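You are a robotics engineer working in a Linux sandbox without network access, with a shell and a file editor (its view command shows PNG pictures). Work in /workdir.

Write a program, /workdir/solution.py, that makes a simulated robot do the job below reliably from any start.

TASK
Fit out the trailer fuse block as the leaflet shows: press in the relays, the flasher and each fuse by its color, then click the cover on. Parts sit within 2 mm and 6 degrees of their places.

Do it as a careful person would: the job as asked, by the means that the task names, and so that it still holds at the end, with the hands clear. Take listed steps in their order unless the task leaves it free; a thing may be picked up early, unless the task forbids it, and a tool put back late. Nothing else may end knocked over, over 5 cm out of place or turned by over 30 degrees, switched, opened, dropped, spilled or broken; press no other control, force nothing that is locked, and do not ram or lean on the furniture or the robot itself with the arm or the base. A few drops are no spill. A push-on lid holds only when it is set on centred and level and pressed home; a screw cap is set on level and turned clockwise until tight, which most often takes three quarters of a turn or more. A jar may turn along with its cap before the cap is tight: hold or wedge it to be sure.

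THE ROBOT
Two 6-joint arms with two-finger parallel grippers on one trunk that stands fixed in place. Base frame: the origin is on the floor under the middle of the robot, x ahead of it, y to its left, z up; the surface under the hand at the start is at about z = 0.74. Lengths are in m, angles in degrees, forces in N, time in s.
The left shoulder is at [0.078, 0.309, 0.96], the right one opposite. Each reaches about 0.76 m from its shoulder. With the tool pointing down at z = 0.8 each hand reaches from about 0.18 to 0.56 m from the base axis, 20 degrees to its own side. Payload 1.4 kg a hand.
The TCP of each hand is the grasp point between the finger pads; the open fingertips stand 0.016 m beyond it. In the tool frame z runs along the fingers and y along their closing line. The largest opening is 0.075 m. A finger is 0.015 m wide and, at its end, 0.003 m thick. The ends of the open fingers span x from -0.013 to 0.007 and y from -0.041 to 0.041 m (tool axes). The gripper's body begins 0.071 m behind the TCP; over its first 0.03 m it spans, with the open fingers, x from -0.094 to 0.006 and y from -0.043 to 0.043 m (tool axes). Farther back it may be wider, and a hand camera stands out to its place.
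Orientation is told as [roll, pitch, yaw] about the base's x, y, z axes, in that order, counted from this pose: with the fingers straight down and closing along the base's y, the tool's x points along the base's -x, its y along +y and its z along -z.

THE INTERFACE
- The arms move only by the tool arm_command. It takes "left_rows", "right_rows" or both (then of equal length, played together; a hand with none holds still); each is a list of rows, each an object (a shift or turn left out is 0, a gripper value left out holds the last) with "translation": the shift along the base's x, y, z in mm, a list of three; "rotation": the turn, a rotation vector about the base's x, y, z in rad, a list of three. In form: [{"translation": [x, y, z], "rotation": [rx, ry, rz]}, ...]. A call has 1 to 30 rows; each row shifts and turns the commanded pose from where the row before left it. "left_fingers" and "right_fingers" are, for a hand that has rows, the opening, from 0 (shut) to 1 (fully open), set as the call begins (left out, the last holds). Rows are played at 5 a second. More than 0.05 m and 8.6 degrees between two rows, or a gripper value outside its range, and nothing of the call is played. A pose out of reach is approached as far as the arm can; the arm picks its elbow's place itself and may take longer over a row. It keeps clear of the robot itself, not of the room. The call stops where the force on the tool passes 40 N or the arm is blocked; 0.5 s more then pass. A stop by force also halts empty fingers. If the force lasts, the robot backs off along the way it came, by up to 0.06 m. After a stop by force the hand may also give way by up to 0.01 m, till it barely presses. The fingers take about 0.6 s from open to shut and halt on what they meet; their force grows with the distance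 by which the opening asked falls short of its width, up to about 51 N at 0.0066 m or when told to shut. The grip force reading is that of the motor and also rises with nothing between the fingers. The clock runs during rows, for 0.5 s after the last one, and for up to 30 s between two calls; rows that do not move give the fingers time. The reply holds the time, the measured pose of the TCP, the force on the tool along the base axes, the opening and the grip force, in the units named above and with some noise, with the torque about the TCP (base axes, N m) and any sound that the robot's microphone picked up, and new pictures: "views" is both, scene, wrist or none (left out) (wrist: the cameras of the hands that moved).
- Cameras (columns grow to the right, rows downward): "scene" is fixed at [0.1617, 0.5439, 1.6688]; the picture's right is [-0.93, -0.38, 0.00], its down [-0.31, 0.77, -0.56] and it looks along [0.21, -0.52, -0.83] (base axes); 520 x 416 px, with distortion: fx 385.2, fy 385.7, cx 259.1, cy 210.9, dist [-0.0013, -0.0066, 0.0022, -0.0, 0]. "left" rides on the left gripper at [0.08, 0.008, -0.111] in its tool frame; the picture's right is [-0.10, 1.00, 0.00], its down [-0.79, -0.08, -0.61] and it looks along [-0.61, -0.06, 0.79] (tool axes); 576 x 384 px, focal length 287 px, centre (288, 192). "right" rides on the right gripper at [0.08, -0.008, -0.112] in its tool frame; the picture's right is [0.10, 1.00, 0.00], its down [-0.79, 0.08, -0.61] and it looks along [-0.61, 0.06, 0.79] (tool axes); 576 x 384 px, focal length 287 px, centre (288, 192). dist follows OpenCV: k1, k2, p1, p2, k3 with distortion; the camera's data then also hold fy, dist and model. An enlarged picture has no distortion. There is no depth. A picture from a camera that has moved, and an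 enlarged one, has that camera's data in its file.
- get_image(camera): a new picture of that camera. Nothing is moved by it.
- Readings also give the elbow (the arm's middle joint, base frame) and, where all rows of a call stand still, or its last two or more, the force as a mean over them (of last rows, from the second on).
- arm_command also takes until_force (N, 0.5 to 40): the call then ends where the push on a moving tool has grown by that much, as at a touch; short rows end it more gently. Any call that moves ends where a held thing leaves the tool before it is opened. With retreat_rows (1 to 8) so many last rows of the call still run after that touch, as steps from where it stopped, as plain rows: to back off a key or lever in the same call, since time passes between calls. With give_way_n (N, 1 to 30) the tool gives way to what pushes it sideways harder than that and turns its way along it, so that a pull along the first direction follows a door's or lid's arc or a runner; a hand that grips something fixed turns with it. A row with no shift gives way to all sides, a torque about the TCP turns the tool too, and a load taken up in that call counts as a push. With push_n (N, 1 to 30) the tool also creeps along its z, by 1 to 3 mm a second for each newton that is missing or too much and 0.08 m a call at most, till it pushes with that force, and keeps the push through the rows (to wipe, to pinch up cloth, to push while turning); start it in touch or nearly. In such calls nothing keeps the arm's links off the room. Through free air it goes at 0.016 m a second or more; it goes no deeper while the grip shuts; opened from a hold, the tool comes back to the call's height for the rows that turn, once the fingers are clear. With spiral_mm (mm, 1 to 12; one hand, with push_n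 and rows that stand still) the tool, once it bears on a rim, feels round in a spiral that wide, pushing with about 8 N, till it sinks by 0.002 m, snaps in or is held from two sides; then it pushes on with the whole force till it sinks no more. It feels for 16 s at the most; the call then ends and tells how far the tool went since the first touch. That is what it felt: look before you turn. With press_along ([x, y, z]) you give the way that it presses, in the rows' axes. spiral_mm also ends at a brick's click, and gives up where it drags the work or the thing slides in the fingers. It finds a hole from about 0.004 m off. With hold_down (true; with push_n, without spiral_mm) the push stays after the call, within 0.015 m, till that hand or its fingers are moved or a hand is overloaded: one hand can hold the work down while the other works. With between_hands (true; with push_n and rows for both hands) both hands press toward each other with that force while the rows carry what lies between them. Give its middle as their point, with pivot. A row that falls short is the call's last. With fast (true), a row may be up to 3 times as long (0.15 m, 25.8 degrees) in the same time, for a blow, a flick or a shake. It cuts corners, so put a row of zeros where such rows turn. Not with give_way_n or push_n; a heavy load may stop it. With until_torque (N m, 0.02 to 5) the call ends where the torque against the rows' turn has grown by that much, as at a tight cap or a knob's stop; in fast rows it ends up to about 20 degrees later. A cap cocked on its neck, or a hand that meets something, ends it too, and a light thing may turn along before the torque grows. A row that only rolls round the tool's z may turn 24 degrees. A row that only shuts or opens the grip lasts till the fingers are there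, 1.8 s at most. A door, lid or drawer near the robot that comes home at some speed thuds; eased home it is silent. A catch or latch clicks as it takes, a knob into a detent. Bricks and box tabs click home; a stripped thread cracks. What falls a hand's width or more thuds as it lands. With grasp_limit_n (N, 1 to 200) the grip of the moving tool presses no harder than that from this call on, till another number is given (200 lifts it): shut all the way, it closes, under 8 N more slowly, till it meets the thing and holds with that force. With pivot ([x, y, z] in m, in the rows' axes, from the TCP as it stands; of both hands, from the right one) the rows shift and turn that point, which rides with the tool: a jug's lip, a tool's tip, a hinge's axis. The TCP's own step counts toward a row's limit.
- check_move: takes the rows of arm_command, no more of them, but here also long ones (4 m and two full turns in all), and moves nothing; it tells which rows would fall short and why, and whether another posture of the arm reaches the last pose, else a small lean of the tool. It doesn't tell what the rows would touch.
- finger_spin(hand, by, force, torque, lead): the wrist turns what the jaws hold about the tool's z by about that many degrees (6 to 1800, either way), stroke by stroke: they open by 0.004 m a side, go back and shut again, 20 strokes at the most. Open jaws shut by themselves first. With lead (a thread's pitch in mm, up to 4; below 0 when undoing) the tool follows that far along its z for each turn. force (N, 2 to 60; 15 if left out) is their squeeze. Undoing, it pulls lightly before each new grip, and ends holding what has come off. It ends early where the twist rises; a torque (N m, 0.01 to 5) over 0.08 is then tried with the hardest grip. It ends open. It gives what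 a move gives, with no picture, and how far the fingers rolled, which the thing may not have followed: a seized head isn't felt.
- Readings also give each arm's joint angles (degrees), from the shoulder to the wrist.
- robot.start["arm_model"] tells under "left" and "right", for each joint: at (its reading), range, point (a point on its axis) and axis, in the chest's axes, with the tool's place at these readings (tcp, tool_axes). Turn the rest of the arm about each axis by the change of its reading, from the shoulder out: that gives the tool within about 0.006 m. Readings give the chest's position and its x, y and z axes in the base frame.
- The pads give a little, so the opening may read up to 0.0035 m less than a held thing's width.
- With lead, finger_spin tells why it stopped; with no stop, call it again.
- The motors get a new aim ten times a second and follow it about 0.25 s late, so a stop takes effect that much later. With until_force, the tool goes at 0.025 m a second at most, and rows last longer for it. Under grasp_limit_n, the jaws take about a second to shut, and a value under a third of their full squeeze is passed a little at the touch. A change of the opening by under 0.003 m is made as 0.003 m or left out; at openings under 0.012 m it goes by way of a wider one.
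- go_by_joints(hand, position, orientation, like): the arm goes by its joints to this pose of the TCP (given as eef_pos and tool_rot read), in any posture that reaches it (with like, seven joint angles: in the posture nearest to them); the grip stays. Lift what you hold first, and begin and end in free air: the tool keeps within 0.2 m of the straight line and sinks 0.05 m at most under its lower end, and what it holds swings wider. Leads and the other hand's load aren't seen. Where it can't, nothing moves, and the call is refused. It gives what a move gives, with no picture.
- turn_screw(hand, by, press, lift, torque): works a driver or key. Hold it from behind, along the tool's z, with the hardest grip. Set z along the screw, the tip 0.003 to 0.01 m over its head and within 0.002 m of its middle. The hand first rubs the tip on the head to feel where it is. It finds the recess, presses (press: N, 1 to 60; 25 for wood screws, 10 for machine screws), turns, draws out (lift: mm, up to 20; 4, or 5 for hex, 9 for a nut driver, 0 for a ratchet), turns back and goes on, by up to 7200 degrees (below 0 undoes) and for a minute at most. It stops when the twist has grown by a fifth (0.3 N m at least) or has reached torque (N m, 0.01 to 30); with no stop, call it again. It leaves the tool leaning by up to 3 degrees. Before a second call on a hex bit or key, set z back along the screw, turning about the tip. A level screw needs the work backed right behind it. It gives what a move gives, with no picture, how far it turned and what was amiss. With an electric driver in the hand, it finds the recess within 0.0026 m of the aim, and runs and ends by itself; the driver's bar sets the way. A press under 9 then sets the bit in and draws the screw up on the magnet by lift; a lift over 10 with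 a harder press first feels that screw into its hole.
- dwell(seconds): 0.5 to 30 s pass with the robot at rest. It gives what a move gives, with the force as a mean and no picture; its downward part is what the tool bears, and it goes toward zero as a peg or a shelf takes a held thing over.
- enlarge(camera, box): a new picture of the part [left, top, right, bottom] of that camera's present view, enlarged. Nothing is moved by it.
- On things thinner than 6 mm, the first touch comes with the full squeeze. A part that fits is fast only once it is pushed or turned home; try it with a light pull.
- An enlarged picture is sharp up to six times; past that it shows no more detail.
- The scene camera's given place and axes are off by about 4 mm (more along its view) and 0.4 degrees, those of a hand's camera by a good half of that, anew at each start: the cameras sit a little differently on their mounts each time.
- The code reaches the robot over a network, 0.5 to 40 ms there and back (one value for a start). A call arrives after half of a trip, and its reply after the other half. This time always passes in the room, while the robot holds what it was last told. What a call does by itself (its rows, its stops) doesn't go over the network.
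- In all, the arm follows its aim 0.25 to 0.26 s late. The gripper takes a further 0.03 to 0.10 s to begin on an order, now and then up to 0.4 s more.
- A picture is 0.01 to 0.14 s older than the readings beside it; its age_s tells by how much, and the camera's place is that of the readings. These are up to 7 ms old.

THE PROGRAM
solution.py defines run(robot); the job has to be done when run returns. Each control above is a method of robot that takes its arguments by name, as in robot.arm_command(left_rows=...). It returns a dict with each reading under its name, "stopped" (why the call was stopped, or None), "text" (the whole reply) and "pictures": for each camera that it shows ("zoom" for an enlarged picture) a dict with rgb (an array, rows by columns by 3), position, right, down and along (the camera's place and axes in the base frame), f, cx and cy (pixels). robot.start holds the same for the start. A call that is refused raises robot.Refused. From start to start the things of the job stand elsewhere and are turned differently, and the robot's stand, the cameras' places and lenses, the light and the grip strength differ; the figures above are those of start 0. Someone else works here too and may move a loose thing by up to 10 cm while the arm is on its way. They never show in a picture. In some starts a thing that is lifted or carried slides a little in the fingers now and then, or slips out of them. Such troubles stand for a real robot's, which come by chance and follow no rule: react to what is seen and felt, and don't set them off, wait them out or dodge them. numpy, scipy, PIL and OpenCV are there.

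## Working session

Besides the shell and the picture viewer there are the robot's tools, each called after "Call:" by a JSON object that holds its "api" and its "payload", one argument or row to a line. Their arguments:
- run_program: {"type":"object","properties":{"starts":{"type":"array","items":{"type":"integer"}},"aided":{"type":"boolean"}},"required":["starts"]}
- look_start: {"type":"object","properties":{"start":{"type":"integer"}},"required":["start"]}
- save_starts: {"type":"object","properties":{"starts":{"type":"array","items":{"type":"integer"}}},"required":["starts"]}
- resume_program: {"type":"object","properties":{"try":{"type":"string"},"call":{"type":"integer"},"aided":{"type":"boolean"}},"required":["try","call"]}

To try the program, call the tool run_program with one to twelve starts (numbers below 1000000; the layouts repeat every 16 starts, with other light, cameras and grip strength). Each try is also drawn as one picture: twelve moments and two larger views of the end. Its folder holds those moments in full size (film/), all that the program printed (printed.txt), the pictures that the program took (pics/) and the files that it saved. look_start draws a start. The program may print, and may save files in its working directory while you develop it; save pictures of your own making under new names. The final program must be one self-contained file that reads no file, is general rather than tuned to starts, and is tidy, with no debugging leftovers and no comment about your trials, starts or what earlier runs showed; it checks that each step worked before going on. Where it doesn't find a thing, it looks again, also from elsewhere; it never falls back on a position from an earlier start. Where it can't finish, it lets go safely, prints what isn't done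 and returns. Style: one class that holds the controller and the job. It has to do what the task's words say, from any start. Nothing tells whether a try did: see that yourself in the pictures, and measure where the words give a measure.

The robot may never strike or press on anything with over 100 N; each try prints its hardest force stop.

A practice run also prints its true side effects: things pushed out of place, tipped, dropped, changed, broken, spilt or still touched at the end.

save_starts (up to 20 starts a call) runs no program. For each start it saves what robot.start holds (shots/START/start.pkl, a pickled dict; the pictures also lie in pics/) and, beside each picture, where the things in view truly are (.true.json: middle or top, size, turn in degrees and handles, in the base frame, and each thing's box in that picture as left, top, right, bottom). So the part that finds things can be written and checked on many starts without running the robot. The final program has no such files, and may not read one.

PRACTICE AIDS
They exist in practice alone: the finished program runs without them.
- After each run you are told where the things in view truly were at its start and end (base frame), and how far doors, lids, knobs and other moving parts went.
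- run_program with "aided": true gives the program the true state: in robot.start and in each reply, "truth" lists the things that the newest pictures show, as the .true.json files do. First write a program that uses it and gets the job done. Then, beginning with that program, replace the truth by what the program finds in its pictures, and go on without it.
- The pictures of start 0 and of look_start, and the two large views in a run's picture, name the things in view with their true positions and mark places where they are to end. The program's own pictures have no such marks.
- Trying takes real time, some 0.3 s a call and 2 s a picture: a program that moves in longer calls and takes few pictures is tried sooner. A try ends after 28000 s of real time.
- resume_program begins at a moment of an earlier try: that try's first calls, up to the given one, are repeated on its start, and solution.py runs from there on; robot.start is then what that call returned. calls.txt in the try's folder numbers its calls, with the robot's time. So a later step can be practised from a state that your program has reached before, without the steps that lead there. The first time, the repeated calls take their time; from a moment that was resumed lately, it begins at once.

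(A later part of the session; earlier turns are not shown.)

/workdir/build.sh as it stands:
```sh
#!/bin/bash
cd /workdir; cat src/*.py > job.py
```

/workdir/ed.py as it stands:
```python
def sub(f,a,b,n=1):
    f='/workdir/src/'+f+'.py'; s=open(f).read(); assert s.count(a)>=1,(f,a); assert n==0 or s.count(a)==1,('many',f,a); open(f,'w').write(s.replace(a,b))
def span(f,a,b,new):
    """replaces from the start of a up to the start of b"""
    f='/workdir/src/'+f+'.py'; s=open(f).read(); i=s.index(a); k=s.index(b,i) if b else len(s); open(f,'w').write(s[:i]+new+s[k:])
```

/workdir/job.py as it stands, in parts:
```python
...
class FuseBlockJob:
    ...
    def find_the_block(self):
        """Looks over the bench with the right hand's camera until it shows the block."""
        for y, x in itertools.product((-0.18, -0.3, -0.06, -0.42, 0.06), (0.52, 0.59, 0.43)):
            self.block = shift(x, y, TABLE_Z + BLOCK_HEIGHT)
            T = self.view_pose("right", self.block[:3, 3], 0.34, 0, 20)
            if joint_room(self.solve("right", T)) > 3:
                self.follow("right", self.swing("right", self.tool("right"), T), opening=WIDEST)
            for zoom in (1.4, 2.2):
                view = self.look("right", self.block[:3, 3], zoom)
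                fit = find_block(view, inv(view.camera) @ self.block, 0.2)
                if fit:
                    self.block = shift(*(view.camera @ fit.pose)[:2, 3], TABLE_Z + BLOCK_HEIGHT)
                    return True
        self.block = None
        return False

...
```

Call:
{"api": "run_program", "payload": {
  "starts": [137,147,153,146],
  "aided": true
}}

```text
start 137: the program ran to its end; ended at 5 s after 5 calls; force stops 0; side effects: none; picture: runs/045_start137/film.png
truly, at the start (base frame, m): maxi fuse middle [0.527, -0.13, 0.744], turned 175.0 degrees; maxi fuse middle [0.536, 0.107, 0.744], turned 149.0 degrees; maxi fuse middle [0.465, -0.135, 0.763], turned -90.0 degrees; maxi fuse middle [0.384, -0.008, 0.744], turned 159.0 degrees; maxi fuse middle [0.525, 0.039, 0.744], turned 79.0 degrees; maxi fuse middle [0.403, -0.213, 0.744], turned -63.0 degrees; cube relay middle [0.585, 0.047, 0.765], turned -90.0 degrees; cube relay middle [0.585, -0.015, 0.765], turned -90.0 degrees; flasher can middle [0.422, -0.314, 0.755], turned -129.0 degrees; fuse cover middle [0.541, -0.548, 0.776], turned 42.0 degrees
truly, at the end (base frame, m): maxi fuse middle [0.527, -0.13, 0.744], turned 175.0 degrees; maxi fuse middle [0.536, 0.107, 0.744], turned 149.0 degrees; maxi fuse middle [0.465, -0.135, 0.763], turned -90.0 degrees; maxi fuse middle [0.525, 0.039, 0.744], turned 79.0 degrees; maxi fuse middle [0.403, -0.213, 0.744], turned -63.0 degrees; cube relay middle [0.585, 0.047, 0.765], turned -90.0 degrees; cube relay middle [0.585, -0.015, 0.765], turned -90.0 degrees; flasher can middle [0.422, -0.314, 0.755], turned -129.0 degrees; fuse cover middle [0.541, -0.548, 0.776], turned 42.0 degrees
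(274, 153) True 5 [ 0.5968 -0.2784]
real 5 s

start 147: the program ran to its end; ended at 9 s after 11 calls; force stops 0; side effects: none; picture: runs/045_start147/film.png
truly, at the start (base frame, m): maxi fuse middle [0.382, -0.115, 0.744], turned -8.0 degrees; maxi fuse middle [0.257, 0.098, 0.744], turned 33.0 degrees; maxi fuse middle [0.254, -0.113, 0.744], turned -154.0 degrees; maxi fuse middle [0.315, -0.021, 0.763], turned -90.0 degrees; maxi fuse middle [0.235, -0.041, 0.744], turned -65.0 degrees; maxi fuse middle [0.289, -0.264, 0.744], turned -60.0 degrees; cube relay middle [0.37, 0.074, 0.754], turned -163.0 degrees; cube relay middle [0.383, 0.012, 0.754], turned 22.0 degrees; flasher can middle [0.479, -0.034, 0.755], turned -22.0 degrees; fuse cover middle [0.364, -0.535, 0.776], turned 104.0 degrees; fuse leaflet middle [0.665, -0.033, 0.873], turned -96.0 degrees
truly, at the end (base frame, m): maxi fuse middle [0.382, -0.115, 0.744], turned -8.0 degrees; maxi fuse middle [0.257, 0.098, 0.744], turned 33.0 degrees; maxi fuse middle [0.254, -0.113, 0.744], turned -154.0 degrees; maxi fuse middle [0.315, -0.021, 0.763], turned -90.0 degrees; maxi fuse middle [0.235, -0.041, 0.744], turned -65.0 degrees; maxi fuse middle [0.289, -0.264, 0.744], turned -60.0 degrees; cube relay middle [0.37, 0.074, 0.754], turned -163.0 degrees; cube relay middle [0.383, 0.012, 0.754], turned 22.0 degrees; flasher can middle [0.479, -0.034, 0.755], turned -22.0 degrees; fuse cover middle [0.364, -0.535, 0.776], turned 104.0 degrees; fuse leaflet middle [0.665, -0.033, 0.873], turned -96.0 degrees
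(307, 175) True 11 [ 0.441  -0.2804]
real 11 s

start 153: the program ran to its end; ended at 5 s after 5 calls; force stops 0; side effects: none; picture: runs/045_start153/film.png
truly, at the start (base frame, m): maxi fuse middle [0.527, -0.13, 0.744], turned 175.0 degrees; maxi fuse middle [0.536, 0.107, 0.744], turned 149.0 degrees; maxi fuse middle [0.465, -0.135, 0.763], turned -90.0 degrees; maxi fuse middle [0.384, -0.008, 0.744], turned 159.0 degrees; maxi fuse middle [0.525, 0.039, 0.744], turned 79.0 degrees; maxi fuse middle [0.403, -0.213, 0.744], turned -63.0 degrees; cube relay middle [0.585, 0.047, 0.765], turned -90.0 degrees; cube relay middle [0.585, -0.015, 0.765], turned -90.0 degrees; flasher can middle [0.422, -0.314, 0.755], turned -129.0 degrees; fuse cover middle [0.541, -0.548, 0.776], turned 42.0 degrees
truly, at the end (base frame, m): maxi fuse middle [0.527, -0.13, 0.744], turned 175.0 degrees; maxi fuse middle [0.536, 0.107, 0.744], turned 149.0 degrees; maxi fuse middle [0.465, -0.135, 0.763], turned -90.0 degrees; maxi fuse middle [0.384, -0.008, 0.744], turned 159.0 degrees; maxi fuse middle [0.525, 0.039, 0.744], turned 79.0 degrees; maxi fuse middle [0.403, -0.213, 0.744], turned -63.0 degrees; cube relay middle [0.585, 0.047, 0.765], turned -90.0 degrees; cube relay middle [0.585, -0.015, 0.765], turned -90.0 degrees; flasher can middle [0.422, -0.314, 0.755], turned -129.0 degrees; fuse cover middle [0.541, -0.548, 0.776], turned 42.0 degrees
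(278, 146) True 5 [ 0.5999 -0.2762]
real 5 s

start 146: the program ran to its end; ended at 6 s after 5 calls; force stops 0; side effects: none; picture: runs/045_start146/film.png
truly, at the start (base frame, m): maxi fuse middle [0.355, 0.156, 0.744], turned -69.0 degrees; maxi fuse middle [0.543, 0.328, 0.744], turned 21.0 degrees; maxi fuse middle [0.462, -0.057, 0.744], turned -60.0 degrees; maxi fuse middle [0.469, 0.188, 0.744], turned 67.0 degrees; maxi fuse middle [0.435, 0.325, 0.744], turned -9.0 degrees; maxi fuse middle [0.44, 0.015, 0.744], turned 151.0 degrees; cube relay middle [0.486, 0.245, 0.754], turned 149.0 degrees; cube relay middle [0.535, 0.185, 0.765], turned -90.0 degrees; flasher can middle [0.353, 0.084, 0.755], turned -111.0 degrees; fuse cover middle [0.478, -0.345, 0.776], turned -45.0 degrees
truly, at the end (base frame, m): maxi fuse middle [0.355, 0.156, 0.744], turned -69.0 degrees; maxi fuse middle [0.543, 0.328, 0.744], turned 21.0 degrees; maxi fuse middle [0.462, -0.057, 0.744], turned -60.0 degrees; maxi fuse middle [0.469, 0.188, 0.744], turned 67.0 degrees; maxi fuse middle [0.435, 0.325, 0.744], turned -9.0 degrees; maxi fuse middle [0.44, 0.015, 0.744], turned 151.0 degrees; cube relay middle [0.486, 0.245, 0.754], turned 149.0 degrees; cube relay middle [0.535, 0.185, 0.765], turned -90.0 degrees; flasher can middle [0.353, 0.084, 0.755], turned -111.0 degrees; fuse cover middle [0.478, -0.345, 0.776], turned -45.0 degrees; motor leaflet middle [0.766, -0.3, 0.873], turned 90.0 degrees
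(302, 170) True 5 [ 0.5638 -0.0804]
real 5 s
```

```bash
cd /workdir; python3 - <<'E'
from ed import *
sub('n_cal','(0.52, 0.59, 0.43)','(0.5, 0.58, 0.42)')
E
./build.sh; sed -n 1,32p mock.py | cut -c1-220; nproc; free -m | head -2
```

```text
"""kinematic stand-in: exercises the logic without pictures. usage: mock.py variant layouts..."""
import sys,time,pickle,traceback
import job
from job import *
import t27
np.set_printoptions(precision=4,suppress=True,linewidth=220)
class Rob:
    class Refused(Exception): pass
    def __init__(s,st):
        s.q={h:np.delete(st[h+'_joint angles'],2) for h in HANDS}; s.aim={h:forward(h,s.q[h]) for h in HANDS}; s.gap={h:.075 for h in HANDS}; s.t=0; s.start=s.reply()
    def reply(s,text=''):
        r=dict(stopped=None,text=text,clock=s.t)
        for h in HANDS:
            T=forward(h,s.q[h]); r.update({h+'_eef_pos':T[:3,3],h+'_tool_rot':Rotation.from_matrix((T@DOWN)[:3,:3]).as_euler('xyz',degrees=True),h+'_joint angles':np.insert(s.q[h],2,0),h+'_finger_gap':s.gap[h],h+'_wrist_
        return r
    def go_by_joints(s,hand,position,orientation):
        s.aim[hand]=pose(Rotation.from_euler('xyz',orientation,degrees=True).as_matrix(),position)@DOWN; return s.reply()
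    def arm_command(s,**k):
        for h in HANDS:
            if h+'_fingers' in k: s.gap[h]=k[h+'_fingers']*.075 or s.j.arms[h].width-.001
            for row in k.get(h+'_rows',[]):
                T=s.aim[h]; s.aim[h]=T=pose(rot(row['rotation'])@T[:3,:3],T[:3,3]+np.array(row['translation'])*MM); a=inverse(h,T); s.t+=.2
                if not joint_room(a)>-.01: return s.reply('falls short')
                F=FRICTION+DRAG*abs(weight_on(h,s.q[h])); s.q[h]=a-np.clip(a-s.q[h],-F,F)
        s.t+=.5; return s.reply()
    def get_image(s,camera): return dict(s.reply(),pictures={k:dict(rgb=np.zeros((384,576,3),np.uint8),f=287,cx=288,cy=192) for k in(camera,'zoom')})
    def enlarge(s,camera,box): return s.get_image(camera)
job.track=lambda v,p,T,d,r: SimpleNamespace(pose=T,rating=.7)
job.recognise=lambda v,p,pt,r: None
class J(FuseBlockJob):
    def trace(s,*w):
        print('t%.0f'%s.robot.t,*w,file=s.tf,flush=True)
2
               total        used        free      shared  buff/cache   available
Mem:            3984         357        3301          13         558        3627
```

```bash
cd /workdir && ls && cat build.sh && wc -l src/*.py && cat solution.py && cat dbg.py | head -80 && df -h /workdir | tail -1
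```

```text
__pycache__
build.sh
cal.pkl
covers.pkl
dbg.py
dev.py
e1.py
ed.py
err.py
final.py
final_034.py
final_solution.py
job.py
kin.py
mksol.py
mock.py
mont.py
moved.py
ov.py
ov2.py
pics
runs
shots
show.py
sm.py
sol_full.py
solution.py
src
src_018
src_023
src_031
src_038
start0
t1.py
t10.py
t11.py
t12.py
t13.py
t14.py
t15.py
t16.py
t17.py
t18.py
t19.py
t2.py
t20.py
t21.py
t22.py
t23.py
t24.py
t25.py
t26.py
t27.py
t28.py
t29.py
t3.py
t30.py
t31.py
t32.py
t33.py
t34.py
t35.py
t36.py
t37.py
t38.py
t39.py
t4.py
t40.py
t41.py
t42.py
t43.py
t44.py
t45.py
t46.py
t47.py
t48.py
t49.py
t5.py
t50.py
t51.py
t52.py
t53.py
t54.py
t55.py
t56.py
t57.py
t58.py
t59.py
t6.py
t60.py
t61.py
t62.py
t7.py
t8.py
t9.py
tr.py
tv.sh
v
vis.py
#!/bin/bash
cd /workdir; cat src/*.py > job.py
   218 src/a_geometry.py
   132 src/b_block.py
   102 src/c_room.py
    94 src/d_parts.py
   113 src/e_fit.py
   278 src/f_bench.py
   100 src/g_grasp.py
   327 src/m_core.py
    69 src/n_cal.py
   135 src/o_search.py
   158 src/p_plan.py
   369 src/q_act.py
    78 src/r_run.py
  2173 total
import sys; sys.path.insert(0,'/workdir')
from dbg import *
def body(j):
    import job
    old=job.fit_block
    def fb(*a,**k):
        f=old(*a,**k); print(f and (f.support,f.slots),end=' '); return f
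    job.fit_block=fb
    j.follow("left", j.swing("left", j.tool("left"), REST["left"]), opening=WIDEST)
    print(j.find_the_block(), j.ncall, j.block[:2,3])
run=main(body)
import sys,time,pickle,traceback,os
sys.path.insert(0,'/workdir')
from job import *
np.set_printoptions(precision=4,suppress=True,linewidth=220)
SHAPES={'FUSE':FUSE,'RELAY':RELAY,'FLASHER':FLASHER,'COVER':COVER,'FILLING':FILLING}
class Pk(pickle.Pickler):
    def persistent_id(s,o):
        if isinstance(o,SimpleNamespace): return next((k for k,v in SHAPES.items() if v is o),None)
class Up(pickle.Unpickler):
    def persistent_load(s,k): return SHAPES[k]
def dump(o,path):
    with open(path,'wb') as f: Pk(f).dump(o)
def load(path): return Up(open(path,'rb')).load()
class Dbg(FuseBlockJob):
    """development wrapper: trace file, kept views"""
    def __init__(s,robot):
        s.tf=open('trace.txt','w'); s.views=[]; s.t0=time.time(); s.ncall=0
        outer=s
        class Count:
            def __getattr__(self,k):
                v=getattr(robot,k)
                if k in('start','Refused'): return v
                def f(**kw):
                    r=v(**kw); outer.ncall+=1
                    if 'truth' in r: outer.truth=r['truth']
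                    return r
                return f
        s.truth=robot.start.get('truth')
        super().__init__(Count())
    def trace(s,*w):
        print('#%d t%.1f'%(s.ncall,s.readings.get('clock',0)),*w,file=s.tf,flush=True)
    def look(s,*a,**k):
        v=super().look(*a,**k); v.call=s.ncall; v.truth=s.truth; f=sys._getframe(1); v.who=f.f_code.co_name if f.f_code.co_name!='look_for' else f.f_back.f_code.co_name; v.shape=getattr(f.f_locals.get('part'),'shape',None); s.views.append(v); s.shrink(s.views[-3:-2],s.views[-32:-31]); return v
    def shrink(s,old,older):
        for v in old: [vars(v).pop(k,None) for k in('tones','edge_maps')]
        for v in older:
            if hasattr(v,'rgb'): [vars(v).pop(k,None) for k in('tones','edge_maps')]; v.jpg=cv2.imencode('.jpg',v.rgb,[1,97,cv2.IMWRITE_JPEG_SAMPLING_FACTOR,cv2.IMWRITE_JPEG_SAMPLING_FACTOR_444])[1]; del v.rgb
    def state(s):
        return {k:v for k,v in s.__dict__.items() if k not in('robot','tf','views','readings','t0','truth','ncall','charts')}
    def checkpoint(s,name):
        dump(s.state(),f'state_{name}.pkl'); s.trace('CHECKPOINT',name)
    def restore(s,path):
        s.__dict__.update(load(path))
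    def dump(s):
        s.shrink([],s.views)
        dump(s.views,'views.pkl'); dump(s.state(),'state_end.pkl')
        print('real %.0f s'%(time.time()-s.t0))
    def go(s,hand,T,**kw): return s.follow(hand,s.swing(hand,s.tool(hand),T),**kw)
def main(body,cls=Dbg):
    def run(robot):
        j=cls(robot)
        try: body(j)
        except Exception: traceback.print_exc(file=sys.stdout); j.trace(traceback.format_exc())
        finally: j.dump()
    return run
def quickcal(j):
    j.go('left',REST['left']); j.find_the_block()
    for h in('right','left'):
        j.trace('learn',h,j.learn_arm(h),[s.fit.support for s in j.sightings])

def scr(j,v):
    v.screens=[(j.tool(h)@shift(y=s*j.gap(h)/2),FINGERS[s]) for h in HANDS for s in(-1,1)]; return v
def mmdeg(T): return (untwist(T)*np.r_[[1000]*3,[57.3]*3]).round(2)
def st(j,h,tag):
    a=j.arms[h]; r=j.readings
    W=np.r_[j.force(h),r[h+'_ft_torque']]
    j.trace(tag,'lag',(a.aim-a.motors).round(2) if a.aim is not None else None,'tau',(jacobian(h,a.motors).T@W).round(2),'F',W[:3],'gap',j.gap(h),[l for l in r['text'].split('\n') if not l.startswith(('left_','right_','chest','clock')) and 'joints allow' not in l])
import job,builtins
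job.print=lambda s: builtins.print(s) if s.startswith(('Stopped','Not','All')) else None

_load=load
class LazyView(SimpleNamespace):
    def __getattr__(s,k):
        if k=='rgb': s.rgb=cv2.imdecode(s.jpg,1); return s.rgb
        raise AttributeError(k)
def load(path):
    o=_load(path)
    if isinstance(o,dict):
        for p in o.get('parts',()): vars(p).setdefault('daring',0.0); vars(p).setdefault('failed_offers',[])
    return [LazyView(**vars(v)) for v in o] if isinstance(o,list) else o
/dev/vda        252G  6.1G   76G   8% /
```

```bash
cd /workdir && cat src/r_run.py && cat final.py && cat t27.py
```

```text
    # ------------------------------------------------------------ the whole job

    def step(self, part):
        """Takes the part one step nearer to its seat, from wherever it is."""
        hand = self.holder(part)
        if hand is None:
            if part.pose is None:
                self.search(part)
            return self.pick(part)
        self.check_hold(hand)
        arm, meeting = self.arms[hand], (np.inf,)
        if hand == "right":
            spins = np.array(twins(part.shape, np.eye(4)))
            costs, openings = self.stance_costs(hand, part, self.block @ part.seat @ spins @ inv(arm.held),
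                                                np.full(len(spins), arm.width))
            self.trace("seating", costs.round(1), openings)
            if costs.min() < np.inf and arm.held[2, 2] < -0.45 and arm.attempts < 2:
                arm.attempts += 1
                return self.press_in(part, spins[costs.argmin()], openings[costs.argmin()])
        elif part.shape is not COVER and arm.attempts < 4:
            meeting = self.plan_meeting(part, arm.held, arm.width, self.seat_costs(part), self.giving_poses(part))
            self.trace("meeting", round(meeting[0], 1), meeting[2] is not None and (part.shape.grasps.names[meeting[2]], mm(meeting[1] @ DOWN)))
        if meeting[0] > STAGING:
            cost, *staging = self.plan_staging(hand, part, arm.held, arm.width, self.router(part))
            self.trace("staging", cost, staging[0] is not None and mm(staging[0]))
            if cost + STAGING - 4 <= meeting[0]:
                shun(part, arm.grasp, 0.3 if np.isfinite(cost) else 2)
                return self.set_down(hand, part, *(staging if np.isfinite(cost) else self.plan_laying(hand, part)))
        arm.attempts += 1
        self.hand_over(part, *meeting[1:])

    def fit(self, part):
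        """Goes on until the part is seated. After many setbacks, the whole bench is looked at anew."""
        setbacks = 0
        for attempt in range(30):
            if setbacks >= 6 and not self.holder(part):
                setbacks = 0
                self.learn_bench(skew=10 * (-1) ** attempt)
            try:
                self.step(part)
            except (Setback, ValueError) as setback:
                setbacks += 1
                print(f"{part.name}: {setback}")
                self.trace("SETBACK", part.name, setback)
            if part.seated:
                return
        raise LookupError(f"the {part.name} could not be fitted")

    def get_ready(self):
        """Finds the block, calibrates both arms on it and surveys the bench."""
        self.follow("left", self.swing("left", self.tool("left"), REST["left"]), opening=WIDEST)
        if not self.find_the_block():
            raise LookupError("the fuse block is nowhere to be seen")
        for hand in ("right", "left"):
            if not self.learn_arm(hand):
                raise LookupError(f"the {hand} hand's camera doesn't show the block well enough")
        self.learn_bench()

    def clear_hands(self):
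        """Lays down what a hand still holds, and takes both hands off the bench."""
        for hand, arm in self.arms.items():
            if arm.load:
                with contextlib.suppress(Setback, ValueError):
                    self.set_down(hand, arm.load, *self.plan_laying(hand, arm.load))
            if self.block is not None:
                self.travel(hand, REST[hand])

    def run(self):
        try:
            self.get_ready()
            for part in self.parts:
                self.fit(part)
        except (LookupError, ValueError, self.robot.Refused) as failure:
            print(f"Stopped: {failure}.")
        self.clear_hands()
        missing = [part.name for part in self.parts if not part.seated]
        print(f"Not fitted: {', '.join(missing)}." if missing else "All parts are pressed in and the cover is on.")
"""job.py -> final_solution.py without tracing"""
import ast,re,subprocess
subprocess.run('./build.sh',shell=True)
src=open('job.py').read(); lines=src.split('\n'); tree=ast.parse(src); drop=set()
for n in ast.walk(tree):
    if isinstance(n,ast.Expr) and isinstance(n.value,ast.Call) and getattr(n.value.func,'attr','')=='trace':
        drop|=set(range(n.lineno,n.end_lineno+1))
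    if isinstance(n,ast.FunctionDef) and n.name=='trace': drop|=set(range(n.lineno-1,n.end_lineno+1))
out='\n'.join(l for k,l in enumerate(lines,1) if k not in drop and '# trace' not in l)
out=out.replace(', names=names.round()','')
out=re.sub(r'\n{4,}','\n\n\n',out)
out=re.sub(r'\n+(\n# -{20,})',r'\n\n\1',out)
out=re.sub(r'\n+(\n    # -{20,})',r'\n\1',out)
out=out.rstrip()+'\n\n\ndef run(robot):\n    FuseBlockJob(robot).run()\n'
assert 'trace' not in out and 'mm(' not in out, [l for l in out.split('\n') if 'trace' in l or 'mm(' in l]
compile(out,'x','exec'); open('final_solution.py','w').write(out); print(len(out.split('\n')),'lines')
from tr import *
import time,sys
def fake(s):
    """a job object with the true layout"""
    d=[d for d in sorted(glob.glob('runs/01[47]_*')) if int(d.split('start')[1])%16==s]
    th=truth_of(s); rob=SimpleNamespace(start=pickle.load(open(f'shots/{s}/start.pkl','rb')))
    j=FuseBlockJob(rob)
    k={0:3,1:1,2:3,3:0,4:1,5:2,6:1,7:1,8:1,9:4,10:1,11:1,12:0,13:2,14:0,15:4}
    B=BL[s]; j.block=shift(*B,.777); j.leaflet=j.block@shift(.14,.24,-.037)
    j.racks=[box(j.block@shift(x,y,-.028),sz) for (x,y),sz in zip(((-.135,.24),(-.015,.266)),RACK_SIZES)]
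    for t in th:
        if 'leaf' in t['name']: continue
        sh=SH.get(t['name'],COVER); p=[p for p in j.parts if p.shape is sh and p.pose is None][0]
        p.all=[shift(*t['centre'][:2],.74)@turn('z',t['yaw']+90)] if sh is COVER else truth_poses(t)
        p.pose=p.all[0]
    return j
BL={8:(.446,-.18),10:(.496,-.18),13:(.496,-.13),11:(.496,-.18)}
for d in glob.glob('runs/01[457]_*/state_end.pkl'):
    S=pickle.load(open(d,'rb')); 
    if S.get('block') is not None: BL[int(d.split('start')[1].split('/')[0])%16]=(round((S['block'][0,3]-.396)/.05)*.05+.396,round((S['block'][1,3]+.08)/.05)*.05-.08)
if __name__=='__main__':

  for s in map(int,sys.argv[1:]):
    j=fake(s); o=[]; t0=time.time()
    for p in j.parts:
        r=[]
        for T in p.all[:2] if p.shape is not RELAY else p.all:
            p.pose=T; c=j.plan_pick(p); r.append('%.0f%s'%(c[0],c[1][0]))
        o.append(p.name[:2]+':'+','.join(r)); p.pose=j.block@p.seat; p.seated=True
    print(s,*o,'%.0fs'%(time.time()-t0),flush=True)
```

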